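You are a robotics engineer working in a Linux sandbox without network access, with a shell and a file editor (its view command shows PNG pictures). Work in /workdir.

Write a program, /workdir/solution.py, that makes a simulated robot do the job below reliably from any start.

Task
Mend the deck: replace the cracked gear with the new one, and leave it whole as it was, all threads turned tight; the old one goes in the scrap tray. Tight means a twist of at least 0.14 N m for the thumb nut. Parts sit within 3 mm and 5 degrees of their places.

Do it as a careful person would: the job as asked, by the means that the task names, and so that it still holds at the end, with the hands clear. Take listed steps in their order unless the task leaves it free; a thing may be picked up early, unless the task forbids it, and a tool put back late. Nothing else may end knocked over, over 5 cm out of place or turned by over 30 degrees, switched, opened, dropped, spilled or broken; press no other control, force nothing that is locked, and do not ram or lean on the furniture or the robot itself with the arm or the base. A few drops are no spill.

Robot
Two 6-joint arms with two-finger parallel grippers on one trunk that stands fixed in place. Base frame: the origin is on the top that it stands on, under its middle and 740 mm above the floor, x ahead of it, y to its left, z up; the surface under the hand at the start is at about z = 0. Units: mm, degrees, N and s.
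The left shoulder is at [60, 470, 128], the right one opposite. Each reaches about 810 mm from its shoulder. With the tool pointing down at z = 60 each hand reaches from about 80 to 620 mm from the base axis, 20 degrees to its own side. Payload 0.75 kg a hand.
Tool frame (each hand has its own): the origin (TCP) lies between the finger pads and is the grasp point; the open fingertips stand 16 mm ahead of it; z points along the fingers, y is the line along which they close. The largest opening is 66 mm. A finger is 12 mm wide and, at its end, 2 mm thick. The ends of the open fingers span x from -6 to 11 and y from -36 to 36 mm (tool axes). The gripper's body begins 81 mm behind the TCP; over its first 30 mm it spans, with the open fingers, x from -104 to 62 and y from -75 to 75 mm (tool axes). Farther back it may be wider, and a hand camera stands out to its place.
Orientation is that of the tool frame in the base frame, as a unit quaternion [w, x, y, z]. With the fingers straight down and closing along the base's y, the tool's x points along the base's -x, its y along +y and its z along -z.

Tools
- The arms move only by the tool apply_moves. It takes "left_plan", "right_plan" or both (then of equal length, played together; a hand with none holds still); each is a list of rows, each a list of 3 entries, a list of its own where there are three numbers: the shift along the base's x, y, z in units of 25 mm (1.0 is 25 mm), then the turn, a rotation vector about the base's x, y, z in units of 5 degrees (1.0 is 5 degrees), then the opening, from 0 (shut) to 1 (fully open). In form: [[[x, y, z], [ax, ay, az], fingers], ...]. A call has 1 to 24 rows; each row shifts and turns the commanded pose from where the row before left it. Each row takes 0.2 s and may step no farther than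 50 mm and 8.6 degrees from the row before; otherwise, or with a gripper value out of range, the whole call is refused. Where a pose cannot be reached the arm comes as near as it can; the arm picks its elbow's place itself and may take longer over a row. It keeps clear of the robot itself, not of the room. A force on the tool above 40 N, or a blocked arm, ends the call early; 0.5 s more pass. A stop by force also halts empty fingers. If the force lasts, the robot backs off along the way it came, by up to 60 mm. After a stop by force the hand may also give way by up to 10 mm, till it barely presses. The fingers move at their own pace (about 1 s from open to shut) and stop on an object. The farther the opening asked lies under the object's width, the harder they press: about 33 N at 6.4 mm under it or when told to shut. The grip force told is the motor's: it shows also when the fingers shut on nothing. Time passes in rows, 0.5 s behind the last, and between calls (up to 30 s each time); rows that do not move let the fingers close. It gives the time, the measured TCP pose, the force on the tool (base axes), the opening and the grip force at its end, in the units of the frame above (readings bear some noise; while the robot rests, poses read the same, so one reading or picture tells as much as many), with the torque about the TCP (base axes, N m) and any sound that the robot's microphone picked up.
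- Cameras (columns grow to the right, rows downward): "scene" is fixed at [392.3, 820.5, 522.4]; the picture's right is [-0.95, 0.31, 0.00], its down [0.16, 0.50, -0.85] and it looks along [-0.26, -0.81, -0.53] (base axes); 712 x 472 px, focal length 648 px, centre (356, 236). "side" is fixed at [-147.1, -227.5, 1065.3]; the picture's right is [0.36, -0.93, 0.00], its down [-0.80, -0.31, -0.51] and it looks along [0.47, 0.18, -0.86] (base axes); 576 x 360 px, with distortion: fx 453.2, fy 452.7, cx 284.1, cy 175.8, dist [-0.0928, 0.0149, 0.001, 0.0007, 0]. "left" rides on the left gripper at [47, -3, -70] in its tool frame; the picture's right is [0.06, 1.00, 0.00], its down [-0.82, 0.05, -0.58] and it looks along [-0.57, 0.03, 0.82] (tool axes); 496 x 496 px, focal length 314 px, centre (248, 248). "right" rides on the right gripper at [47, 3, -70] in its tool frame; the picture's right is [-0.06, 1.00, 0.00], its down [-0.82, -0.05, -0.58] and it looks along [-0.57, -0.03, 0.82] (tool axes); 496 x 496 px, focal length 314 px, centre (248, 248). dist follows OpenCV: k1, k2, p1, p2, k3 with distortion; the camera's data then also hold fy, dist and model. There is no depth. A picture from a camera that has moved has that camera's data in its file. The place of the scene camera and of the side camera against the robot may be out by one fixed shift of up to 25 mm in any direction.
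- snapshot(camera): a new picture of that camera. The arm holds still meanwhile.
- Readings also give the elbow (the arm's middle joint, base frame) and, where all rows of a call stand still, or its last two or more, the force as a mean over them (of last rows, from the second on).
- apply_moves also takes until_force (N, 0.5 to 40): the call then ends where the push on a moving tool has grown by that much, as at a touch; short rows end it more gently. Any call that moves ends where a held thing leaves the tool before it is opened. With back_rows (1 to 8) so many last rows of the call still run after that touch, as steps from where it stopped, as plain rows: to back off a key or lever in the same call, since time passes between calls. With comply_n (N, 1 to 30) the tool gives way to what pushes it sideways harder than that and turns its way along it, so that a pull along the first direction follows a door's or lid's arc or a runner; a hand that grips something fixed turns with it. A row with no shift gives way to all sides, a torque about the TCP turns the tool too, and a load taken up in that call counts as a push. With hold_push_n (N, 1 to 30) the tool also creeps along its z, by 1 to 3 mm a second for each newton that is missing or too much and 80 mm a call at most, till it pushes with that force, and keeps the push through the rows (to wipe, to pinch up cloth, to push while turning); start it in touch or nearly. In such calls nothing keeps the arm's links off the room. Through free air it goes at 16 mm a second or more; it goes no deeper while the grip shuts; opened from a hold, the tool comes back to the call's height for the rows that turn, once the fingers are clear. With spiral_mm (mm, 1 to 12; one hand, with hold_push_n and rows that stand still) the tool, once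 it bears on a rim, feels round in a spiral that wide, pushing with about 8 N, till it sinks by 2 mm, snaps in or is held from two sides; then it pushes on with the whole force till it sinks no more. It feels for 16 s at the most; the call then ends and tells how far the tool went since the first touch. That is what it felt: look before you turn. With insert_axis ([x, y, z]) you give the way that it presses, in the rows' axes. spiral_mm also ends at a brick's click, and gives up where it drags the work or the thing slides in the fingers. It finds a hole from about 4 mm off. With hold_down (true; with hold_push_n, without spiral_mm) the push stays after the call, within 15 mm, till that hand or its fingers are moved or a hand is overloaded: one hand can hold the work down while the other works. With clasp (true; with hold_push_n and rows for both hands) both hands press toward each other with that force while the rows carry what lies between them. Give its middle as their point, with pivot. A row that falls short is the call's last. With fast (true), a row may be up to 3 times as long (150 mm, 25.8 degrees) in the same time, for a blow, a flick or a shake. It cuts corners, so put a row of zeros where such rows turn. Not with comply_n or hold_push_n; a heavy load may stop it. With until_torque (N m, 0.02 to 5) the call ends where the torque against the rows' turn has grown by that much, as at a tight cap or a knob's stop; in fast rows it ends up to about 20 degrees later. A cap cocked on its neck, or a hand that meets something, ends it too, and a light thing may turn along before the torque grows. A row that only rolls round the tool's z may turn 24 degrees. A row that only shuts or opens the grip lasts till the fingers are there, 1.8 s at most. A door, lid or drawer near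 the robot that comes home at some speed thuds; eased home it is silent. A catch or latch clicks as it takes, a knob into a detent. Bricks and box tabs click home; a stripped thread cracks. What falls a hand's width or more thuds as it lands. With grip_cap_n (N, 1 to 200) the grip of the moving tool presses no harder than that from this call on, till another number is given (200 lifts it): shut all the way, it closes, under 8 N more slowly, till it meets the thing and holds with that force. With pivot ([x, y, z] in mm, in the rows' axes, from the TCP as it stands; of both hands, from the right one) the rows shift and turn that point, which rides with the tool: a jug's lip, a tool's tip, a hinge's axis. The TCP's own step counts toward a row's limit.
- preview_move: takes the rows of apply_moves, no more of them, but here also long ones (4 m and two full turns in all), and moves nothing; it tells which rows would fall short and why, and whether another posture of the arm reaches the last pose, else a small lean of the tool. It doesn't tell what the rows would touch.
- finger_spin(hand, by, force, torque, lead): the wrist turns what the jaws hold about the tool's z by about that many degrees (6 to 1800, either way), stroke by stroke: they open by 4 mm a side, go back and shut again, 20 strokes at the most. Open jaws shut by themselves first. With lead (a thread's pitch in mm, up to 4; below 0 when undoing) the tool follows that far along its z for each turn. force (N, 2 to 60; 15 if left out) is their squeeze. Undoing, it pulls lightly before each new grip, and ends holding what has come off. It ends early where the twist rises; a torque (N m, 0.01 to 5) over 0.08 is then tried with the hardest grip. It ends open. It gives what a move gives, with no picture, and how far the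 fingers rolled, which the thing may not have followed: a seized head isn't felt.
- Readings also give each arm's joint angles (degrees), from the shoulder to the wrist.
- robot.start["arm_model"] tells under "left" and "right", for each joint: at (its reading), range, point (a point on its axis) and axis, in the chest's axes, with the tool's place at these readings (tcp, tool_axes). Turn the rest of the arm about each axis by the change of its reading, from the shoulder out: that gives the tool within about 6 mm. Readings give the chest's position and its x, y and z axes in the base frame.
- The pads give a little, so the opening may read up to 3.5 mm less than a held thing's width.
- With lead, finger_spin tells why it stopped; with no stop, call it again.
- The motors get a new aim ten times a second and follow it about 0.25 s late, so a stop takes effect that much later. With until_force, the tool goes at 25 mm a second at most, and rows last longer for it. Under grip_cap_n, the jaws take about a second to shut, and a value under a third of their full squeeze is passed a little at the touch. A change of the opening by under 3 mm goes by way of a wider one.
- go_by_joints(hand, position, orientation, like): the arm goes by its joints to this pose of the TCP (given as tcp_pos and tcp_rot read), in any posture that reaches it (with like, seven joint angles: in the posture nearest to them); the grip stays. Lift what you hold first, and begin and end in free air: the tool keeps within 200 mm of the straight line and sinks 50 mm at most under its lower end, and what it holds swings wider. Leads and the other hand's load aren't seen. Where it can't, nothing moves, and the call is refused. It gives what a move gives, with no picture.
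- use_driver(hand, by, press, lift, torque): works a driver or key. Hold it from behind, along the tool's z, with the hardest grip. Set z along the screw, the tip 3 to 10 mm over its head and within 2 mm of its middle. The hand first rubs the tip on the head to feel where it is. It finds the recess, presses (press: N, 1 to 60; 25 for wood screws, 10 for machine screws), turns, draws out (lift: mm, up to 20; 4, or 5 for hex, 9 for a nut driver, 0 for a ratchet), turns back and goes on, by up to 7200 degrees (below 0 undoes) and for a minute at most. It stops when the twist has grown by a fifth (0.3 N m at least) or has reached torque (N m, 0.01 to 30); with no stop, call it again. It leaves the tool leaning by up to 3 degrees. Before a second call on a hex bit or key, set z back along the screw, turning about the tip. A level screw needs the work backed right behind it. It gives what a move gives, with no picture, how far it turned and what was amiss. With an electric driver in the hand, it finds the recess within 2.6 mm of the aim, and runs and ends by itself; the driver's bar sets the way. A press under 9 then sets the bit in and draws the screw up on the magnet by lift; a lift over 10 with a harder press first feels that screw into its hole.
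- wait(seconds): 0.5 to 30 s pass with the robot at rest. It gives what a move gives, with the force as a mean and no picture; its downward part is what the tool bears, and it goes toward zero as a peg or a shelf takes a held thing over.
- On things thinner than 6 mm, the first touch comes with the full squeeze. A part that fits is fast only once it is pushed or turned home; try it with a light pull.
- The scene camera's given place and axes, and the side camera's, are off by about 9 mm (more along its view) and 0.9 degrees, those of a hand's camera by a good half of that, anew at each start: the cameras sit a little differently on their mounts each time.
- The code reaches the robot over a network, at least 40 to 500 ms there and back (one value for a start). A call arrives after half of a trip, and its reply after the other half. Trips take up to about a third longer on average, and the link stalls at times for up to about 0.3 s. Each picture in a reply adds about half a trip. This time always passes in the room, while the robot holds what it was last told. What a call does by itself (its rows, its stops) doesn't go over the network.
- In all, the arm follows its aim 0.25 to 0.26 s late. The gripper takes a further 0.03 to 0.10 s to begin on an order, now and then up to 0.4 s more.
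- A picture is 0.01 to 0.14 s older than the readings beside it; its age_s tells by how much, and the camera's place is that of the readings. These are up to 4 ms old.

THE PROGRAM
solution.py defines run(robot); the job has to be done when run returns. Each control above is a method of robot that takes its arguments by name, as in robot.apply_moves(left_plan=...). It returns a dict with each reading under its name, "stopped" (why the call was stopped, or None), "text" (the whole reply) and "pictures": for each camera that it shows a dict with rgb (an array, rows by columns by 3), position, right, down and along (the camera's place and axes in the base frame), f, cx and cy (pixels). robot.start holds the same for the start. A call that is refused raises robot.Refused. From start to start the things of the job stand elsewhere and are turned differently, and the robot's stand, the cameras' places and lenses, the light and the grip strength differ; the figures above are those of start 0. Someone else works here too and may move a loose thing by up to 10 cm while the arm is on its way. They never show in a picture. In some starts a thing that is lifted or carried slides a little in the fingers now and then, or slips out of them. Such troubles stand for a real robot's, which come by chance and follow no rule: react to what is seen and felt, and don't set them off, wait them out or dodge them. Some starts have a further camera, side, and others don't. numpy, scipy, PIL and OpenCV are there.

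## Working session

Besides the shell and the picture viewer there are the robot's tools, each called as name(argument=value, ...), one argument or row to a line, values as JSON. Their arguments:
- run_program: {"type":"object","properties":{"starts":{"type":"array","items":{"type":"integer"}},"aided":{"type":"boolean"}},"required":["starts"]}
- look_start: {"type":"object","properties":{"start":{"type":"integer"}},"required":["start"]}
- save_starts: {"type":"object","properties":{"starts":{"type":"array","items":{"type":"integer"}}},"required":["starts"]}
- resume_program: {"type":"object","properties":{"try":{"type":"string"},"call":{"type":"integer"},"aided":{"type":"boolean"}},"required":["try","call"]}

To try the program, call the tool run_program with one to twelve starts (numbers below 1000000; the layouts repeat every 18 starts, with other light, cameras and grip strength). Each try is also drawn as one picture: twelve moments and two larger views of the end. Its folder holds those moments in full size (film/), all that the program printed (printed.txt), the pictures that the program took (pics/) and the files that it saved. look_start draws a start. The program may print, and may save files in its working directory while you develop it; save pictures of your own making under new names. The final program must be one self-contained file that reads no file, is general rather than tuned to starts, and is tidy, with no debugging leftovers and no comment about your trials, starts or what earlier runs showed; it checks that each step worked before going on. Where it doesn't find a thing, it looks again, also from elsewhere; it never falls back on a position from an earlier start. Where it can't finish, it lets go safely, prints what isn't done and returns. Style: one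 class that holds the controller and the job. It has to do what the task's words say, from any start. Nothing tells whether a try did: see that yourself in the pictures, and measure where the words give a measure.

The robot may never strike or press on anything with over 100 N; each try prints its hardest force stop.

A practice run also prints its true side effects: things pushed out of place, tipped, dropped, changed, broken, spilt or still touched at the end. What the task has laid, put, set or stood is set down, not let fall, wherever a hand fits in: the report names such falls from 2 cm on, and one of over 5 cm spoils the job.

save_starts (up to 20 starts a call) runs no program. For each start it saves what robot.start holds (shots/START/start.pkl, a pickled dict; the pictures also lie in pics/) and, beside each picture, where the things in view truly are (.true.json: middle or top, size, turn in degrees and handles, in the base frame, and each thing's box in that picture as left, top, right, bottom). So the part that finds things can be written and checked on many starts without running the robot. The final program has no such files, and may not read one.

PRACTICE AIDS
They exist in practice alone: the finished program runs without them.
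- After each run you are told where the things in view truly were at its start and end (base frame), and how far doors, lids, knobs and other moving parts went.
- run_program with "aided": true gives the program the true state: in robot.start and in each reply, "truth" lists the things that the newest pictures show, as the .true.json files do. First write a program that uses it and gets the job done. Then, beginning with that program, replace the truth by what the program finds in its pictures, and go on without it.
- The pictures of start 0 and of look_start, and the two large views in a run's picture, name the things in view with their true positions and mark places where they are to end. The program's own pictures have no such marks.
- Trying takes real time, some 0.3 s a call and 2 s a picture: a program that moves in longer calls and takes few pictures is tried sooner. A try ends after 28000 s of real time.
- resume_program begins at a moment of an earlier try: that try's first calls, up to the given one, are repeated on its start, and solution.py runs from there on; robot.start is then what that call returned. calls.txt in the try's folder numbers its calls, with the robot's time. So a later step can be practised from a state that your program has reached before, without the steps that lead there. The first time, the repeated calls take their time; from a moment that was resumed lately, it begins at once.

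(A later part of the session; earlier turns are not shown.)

run_program(
  starts=[150,151,152,153,154,155],
)

```text
start 150: the program ran to its end; ended at 767 s after 387 calls; force stops 0; side effects: none; picture: runs/054_start150/film.png
truly, at the start (base frame, mm): tape deck middle [406.0, 32.0, 34.0], turned -113.0 degrees; reel hub middle [429.0, 45.0, 41.0], turned -113.0 degrees; reel hub middle [413.0, 6.0, 41.0], turned -113.0 degrees; gear middle [364.0, 222.0, 8.0], turned 120.0 degrees; gear bridge middle [393.0, 37.0, 55.0], turned -113.0 degrees; thumb nut middle [413.0, 85.0, 65.0], turned -113.0 degrees; thumb nut middle [373.0, -11.0, 65.0], turned -113.0 degrees; cracked gear middle [393.0, 37.0, 41.0], turned -113.0 degrees; scrap tray top [198.0, 27.0, 4.0], turned -74.0 degrees; top frame middle [346.0, -265.0, 13.0], turned -92.0 degrees; scrap tray middle [198.0, 27.0, 10.0], turned -74.0 degrees; switch board middle [346.0, -385.0, 6.0], turned -87.0 degrees; leaflet middle [631.0, 85.0, 133.0], turned -91.0 degrees; leaflet middle [615.0, -405.0, 133.0], turned -90.0 degrees; keypad case middle [346.0, -510.0, 13.0], turned -90.0 degrees
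truly, at the end (base frame, mm): tape deck middle [385.0, 54.0, 34.0], turned -111.0 degrees; reel hub middle [408.0, 68.0, 41.0], turned -111.0 degrees; reel hub middle [392.0, 29.0, 41.0], turned -111.0 degrees; gear middle [372.0, 60.0, 41.0], turned 143.0 degrees; gear bridge middle [372.0, 59.0, 54.0], turned -111.0 degrees; thumb nut middle [391.0, 108.0, 65.0], turned 34.0 degrees; thumb nut middle [353.0, 11.0, 65.0], turned 40.0 degrees; cracked gear middle [199.0, 24.0, 12.0], turned -164.0 degrees; scrap tray top [199.0, 27.0, 4.0], turned -74.0 degrees; scrap tray middle [199.0, 27.0, 10.0], turned -74.0 degrees; leaflet middle [631.0, 85.0, 133.0], turned -91.0 degrees; keypad case middle [346.0, -510.0, 13.0], turned -90.0 degrees; switch board middle [346.0, -385.0, 6.0], turned -87.0 degrees; top frame middle [346.0, -265.0, 13.0], turned -92.0 degrees; leaflet middle [615.0, -405.0, 133.0], turned -90.0 degrees
The deck is mended.

start 151: the program ran to its end; ended at 715 s after 375 calls; force stops 0; side effects: none; picture: runs/054_start151/film.png
truly, at the start (base frame, mm): tape deck middle [234.0, 82.0, 34.0], turned -63.0 degrees; reel hub middle [239.0, 108.0, 41.0], turned -63.0 degrees; reel hub middle [258.0, 70.0, 41.0], turned -63.0 degrees; gear middle [400.0, 104.0, 8.0], turned 10.0 degrees; gear bridge middle [222.0, 76.0, 55.0], turned -63.0 degrees; thumb nut middle [198.0, 122.0, 65.0], turned -63.0 degrees; thumb nut middle [246.0, 29.0, 65.0], turned -63.0 degrees; cracked gear middle [222.0, 76.0, 41.0], turned -63.0 degrees; scrap tray top [277.0, 253.0, 4.0], turned 79.0 degrees; top frame middle [296.0, -215.0, 13.0], turned -92.0 degrees; scrap tray middle [277.0, 253.0, 10.0], turned 79.0 degrees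; leaflet middle [565.0, 140.0, 133.0], turned -90.0 degrees; switch board middle [296.0, -335.0, 6.0], turned -87.0 degrees; leaflet middle [565.0, -355.0, 133.0], turned -90.0 degrees
truly, at the end (base frame, mm): tape deck middle [231.0, 89.0, 34.0], turned -66.0 degrees; reel hub middle [237.0, 115.0, 41.0], turned -66.0 degrees; reel hub middle [254.0, 76.0, 41.0], turned -66.0 degrees; gear middle [218.0, 84.0, 41.0], turned 123.0 degrees; gear bridge middle [218.0, 83.0, 54.0], turned -66.0 degrees; thumb nut middle [197.0, 131.0, 65.0], turned 86.0 degrees; thumb nut middle [239.0, 36.0, 65.0], turned 88.0 degrees; cracked gear middle [276.0, 254.0, 12.0], turned -135.0 degrees; scrap tray top [277.0, 253.0, 4.0], turned 79.0 degrees; scrap tray middle [277.0, 253.0, 10.0], turned 79.0 degrees; keypad case middle [296.0, -460.0, 13.0], turned -90.0 degrees; switch board middle [296.0, -335.0, 6.0], turned -87.0 degrees; top frame middle [296.0, -215.0, 13.0], turned -92.0 degrees; leaflet middle [565.0, 140.0, 133.0], turned -90.0 degrees; leaflet middle [565.0, -355.0, 133.0], turned -90.0 degrees
The deck is mended.

start 152: the program ran to its end; ended at 883 s after 393 calls; force stops 0; side effects: none; picture: runs/054_start152/film.png
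truly, at the start (base frame, mm): tape deck middle [291.0, 120.0, 34.0], turned -139.0 degrees; reel hub middle [318.0, 122.0, 41.0], turned -139.0 degrees; reel hub middle [286.0, 94.0, 41.0], turned -139.0 degrees; gear middle [444.0, 166.0, 8.0], turned 31.0 degrees; gear bridge middle [282.0, 131.0, 55.0], turned -139.0 degrees; thumb nut middle [321.0, 165.0, 65.0], turned -139.0 degrees; thumb nut middle [243.0, 96.0, 65.0], turned -139.0 degrees; cracked gear middle [282.0, 131.0, 41.0], turned -139.0 degrees; scrap tray top [335.0, -122.0, 4.0], turned -107.0 degrees; scrap tray middle [335.0, -122.0, 10.0], turned -107.0 degrees; top frame middle [346.0, -265.0, 13.0], turned -92.0 degrees; leaflet middle [603.0, 68.0, 133.0], turned -88.0 degrees; switch board middle [346.0, -385.0, 6.0], turned -87.0 degrees
truly, at the end (base frame, mm): tape deck middle [285.0, 132.0, 34.0], turned -140.0 degrees; reel hub middle [312.0, 133.0, 41.0], turned -141.0 degrees; reel hub middle [279.0, 106.0, 41.0], turned -140.0 degrees; gear middle [276.0, 142.0, 41.0], turned 71.0 degrees; gear bridge middle [277.0, 143.0, 54.0], turned -140.0 degrees; thumb nut middle [316.0, 176.0, 65.0], turned -6.0 degrees; thumb nut middle [236.0, 109.0, 65.0], turned 8.0 degrees; cracked gear middle [336.0, -122.0, 12.0], turned -156.0 degrees; scrap tray top [336.0, -123.0, 4.0], turned -107.0 degrees; keypad case middle [346.0, -510.0, 13.0], turned -90.0 degrees; switch board middle [346.0, -385.0, 6.0], turned -87.0 degrees; scrap tray middle [336.0, -123.0, 10.0], turned -107.0 degrees; top frame middle [346.0, -265.0, 13.0], turned -92.0 degrees; leaflet middle [603.0, 68.0, 133.0], turned -88.0 degrees; leaflet middle [615.0, -405.0, 133.0], turned -90.0 degrees
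The deck is mended.

start 153: the program ran to its end; ended at 739 s after 419 calls; force stops 0; side effects: none; picture: runs/054_start153/film.png
truly, at the start (base frame, mm): tape deck middle [199.0, 29.0, 34.0], turned -36.0 degrees; reel hub middle [191.0, 55.0, 41.0], turned -36.0 degrees; reel hub middle [226.0, 30.0, 41.0], turned -36.0 degrees; gear middle [371.0, 122.0, 8.0], turned -157.0 degrees; gear bridge middle [191.0, 18.0, 55.0], turned -36.0 degrees; thumb nut middle [149.0, 48.0, 65.0], turned -36.0 degrees; thumb nut middle [233.0, -12.0, 65.0], turned -36.0 degrees; cracked gear middle [191.0, 18.0, 41.0], turned -36.0 degrees; scrap tray top [414.0, -50.0, 4.0], turned -150.0 degrees; scrap tray middle [414.0, -50.0, 10.0], turned -150.0 degrees; top frame middle [346.0, -265.0, 13.0], turned -92.0 degrees; leaflet middle [623.0, 98.0, 133.0], turned -90.0 degrees; switch board middle [346.0, -385.0, 6.0], turned -87.0 degrees; leaflet middle [615.0, -405.0, 133.0], turned -90.0 degrees; keypad case middle [346.0, -510.0, 13.0], turned -90.0 degrees
truly, at the end (base frame, mm): tape deck middle [198.0, 37.0, 34.0], turned -37.0 degrees; reel hub middle [191.0, 63.0, 41.0], turned -37.0 degrees; reel hub middle [225.0, 38.0, 41.0], turned -36.0 degrees; gear middle [190.0, 26.0, 41.0], turned -48.0 degrees; gear bridge middle [190.0, 27.0, 54.0], turned -37.0 degrees; thumb nut middle [148.0, 57.0, 65.0], turned 114.0 degrees; thumb nut middle [232.0, -5.0, 65.0], turned 115.0 degrees; cracked gear middle [413.0, -47.0, 12.0], turned -146.0 degrees; scrap tray top [414.0, -51.0, 4.0], turned -150.0 degrees; scrap tray middle [414.0, -51.0, 10.0], turned -150.0 degrees; keypad case middle [346.0, -510.0, 13.0], turned -90.0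 degrees; switch board middle [346.0, -385.0, 6.0], turned -87.0 degrees; top frame middle [346.0, -265.0, 13.0], turned -92.0 degrees; leaflet middle [615.0, -405.0, 133.0], turned -90.0 degrees; leaflet middle [623.0, 98.0, 133.0], turned -90.0 degrees
Trouble: the new gear was lost from sight.
The deck is mended.

start 154: the program ran to its end; ended at 740 s after 366 calls; force stops 0; side effects: none; picture: runs/054_start154/film.png
truly, at the start (base frame, mm): tape deck middle [220.0, 249.0, 34.0], turned -63.0 degrees; reel hub middle [225.0, 275.0, 41.0], turned -63.0 degrees; reel hub middle [244.0, 237.0, 41.0], turned -63.0 degrees; gear middle [356.0, 221.0, 8.0], turned -13.0 degrees; gear bridge middle [208.0, 243.0, 55.0], turned -63.0 degrees; thumb nut middle [184.0, 289.0, 65.0], turned -63.0 degrees; thumb nut middle [231.0, 196.0, 65.0], turned -63.0 degrees; cracked gear middle [208.0, 243.0, 41.0], turned -63.0 degrees; scrap tray top [350.0, 24.0, 4.0], turned 128.0 degrees; keypad case middle [296.0, -410.0, 13.0], turned -90.0 degrees; leaflet middle [565.0, -305.0, 133.0], turned -90.0 degrees; switch board middle [296.0, -285.0, 6.0], turned -87.0 degrees; leaflet middle [552.0, 200.0, 133.0], turned -96.0 degrees; top frame middle [296.0, -165.0, 13.0], turned -92.0 degrees
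truly, at the end (base frame, mm): tape deck middle [209.0, 264.0, 34.0], turned -67.0 degrees; reel hub middle [216.0, 289.0, 41.0], turned -67.0 degrees; reel hub middle [232.0, 250.0, 41.0], turned -67.0 degrees; gear middle [197.0, 258.0, 41.0], turned 75.0 degrees; gear bridge middle [197.0, 258.0, 54.0], turned -67.0 degrees; thumb nut middle [176.0, 306.0, 65.0], turned 88.0 degrees; thumb nut middle [217.0, 210.0, 65.0], turned 82.0 degrees; cracked gear middle [349.0, 24.0, 12.0], turned -147.0 degrees; scrap tray top [350.0, 23.0, 4.0], turned 128.0 degrees; keypad case middle [296.0, -410.0, 13.0], turned -90.0 degrees; leaflet middle [565.0, -305.0, 133.0], turned -90.0 degrees; switch board middle [296.0, -285.0, 6.0], turned -87.0 degrees; scrap tray middle [350.0, 23.0, 10.0], turned 128.0 degrees; leaflet middle [552.0, 200.0, 133.0], turned -96.0 degrees; top frame middle [296.0, -165.0, 13.0], turned -92.0 degrees
The deck is mended.

start 155: the program ran to its end; ended at 689 s after 376 calls; force stops 0; side effects: none; picture: runs/054_start155/film.png
truly, at the start (base frame, mm): tape deck middle [265.0, 154.0, 34.0], turned -49.0 degrees; reel hub middle [263.0, 180.0, 41.0], turned -49.0 degrees; reel hub middle [291.0, 148.0, 41.0], turned -49.0 degrees; gear middle [225.0, -2.0, 8.0], turned 52.0 degrees; gear bridge middle [255.0, 144.0, 55.0], turned -49.0 degrees; thumb nut middle [221.0, 184.0, 65.0], turned -49.0 degrees; thumb nut middle [289.0, 105.0, 65.0], turned -49.0 degrees; cracked gear middle [255.0, 144.0, 41.0], turned -49.0 degrees; scrap tray top [353.0, -130.0, 4.0], turned -135.0 degrees; scrap tray middle [353.0, -130.0, 10.0], turned -135.0 degrees; leaflet middle [548.0, -13.0, 133.0], turned -90.0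 degrees; top frame middle [296.0, -315.0, 13.0], turned -92.0 degrees
truly, at the end (base frame, mm): tape deck middle [260.0, 163.0, 34.0], turned -52.0 degrees; reel hub middle [259.0, 189.0, 41.0], turned -52.0 degrees; reel hub middle [285.0, 156.0, 41.0], turned -52.0 degrees; gear middle [249.0, 154.0, 41.0], turned 168.0 degrees; gear bridge middle [249.0, 154.0, 54.0], turned -53.0 degrees; thumb nut middle [217.0, 196.0, 65.0], turned 101.0 degrees; thumb nut middle [280.0, 113.0, 65.0], turned 99.0 degrees; cracked gear middle [353.0, -132.0, 12.0], turned -154.0 degrees; scrap tray top [354.0, -131.0, 4.0], turned -135.0 degrees; switch board middle [296.0, -435.0, 6.0], turned -87.0 degrees; leaflet middle [548.0, -13.0, 133.0], turned -90.0 degrees; keypad case middle [296.0, -560.0, 13.0], turned -90.0 degrees; top frame middle [296.0, -315.0, 13.0], turned -92.0 degrees; scrap tray middle [354.0, -131.0, 10.0], turned -135.0 degrees; leaflet middle [565.0, -455.0, 133.0], turned -90.0 degrees
The deck is mended.
```

```bash
cd /workdir; md5sum solution.py old/v11/solution.py; cat runs/05[124]_start*/printed.txt | sort | uniq -c
```

```text
51dc9f1292c30399411582b57596e2d7  solution.py
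51dc9f1292c30399411582b57596e2d7  old/v11/solution.py
     18 The deck is mended.
      1 Trouble: a thumb nut isn't tight enough.
      1 Trouble: the bridge was lost from sight.
      1 Trouble: the cracked gear slipped out of the fingers.
      2 Trouble: the new gear was lost from sight.
```

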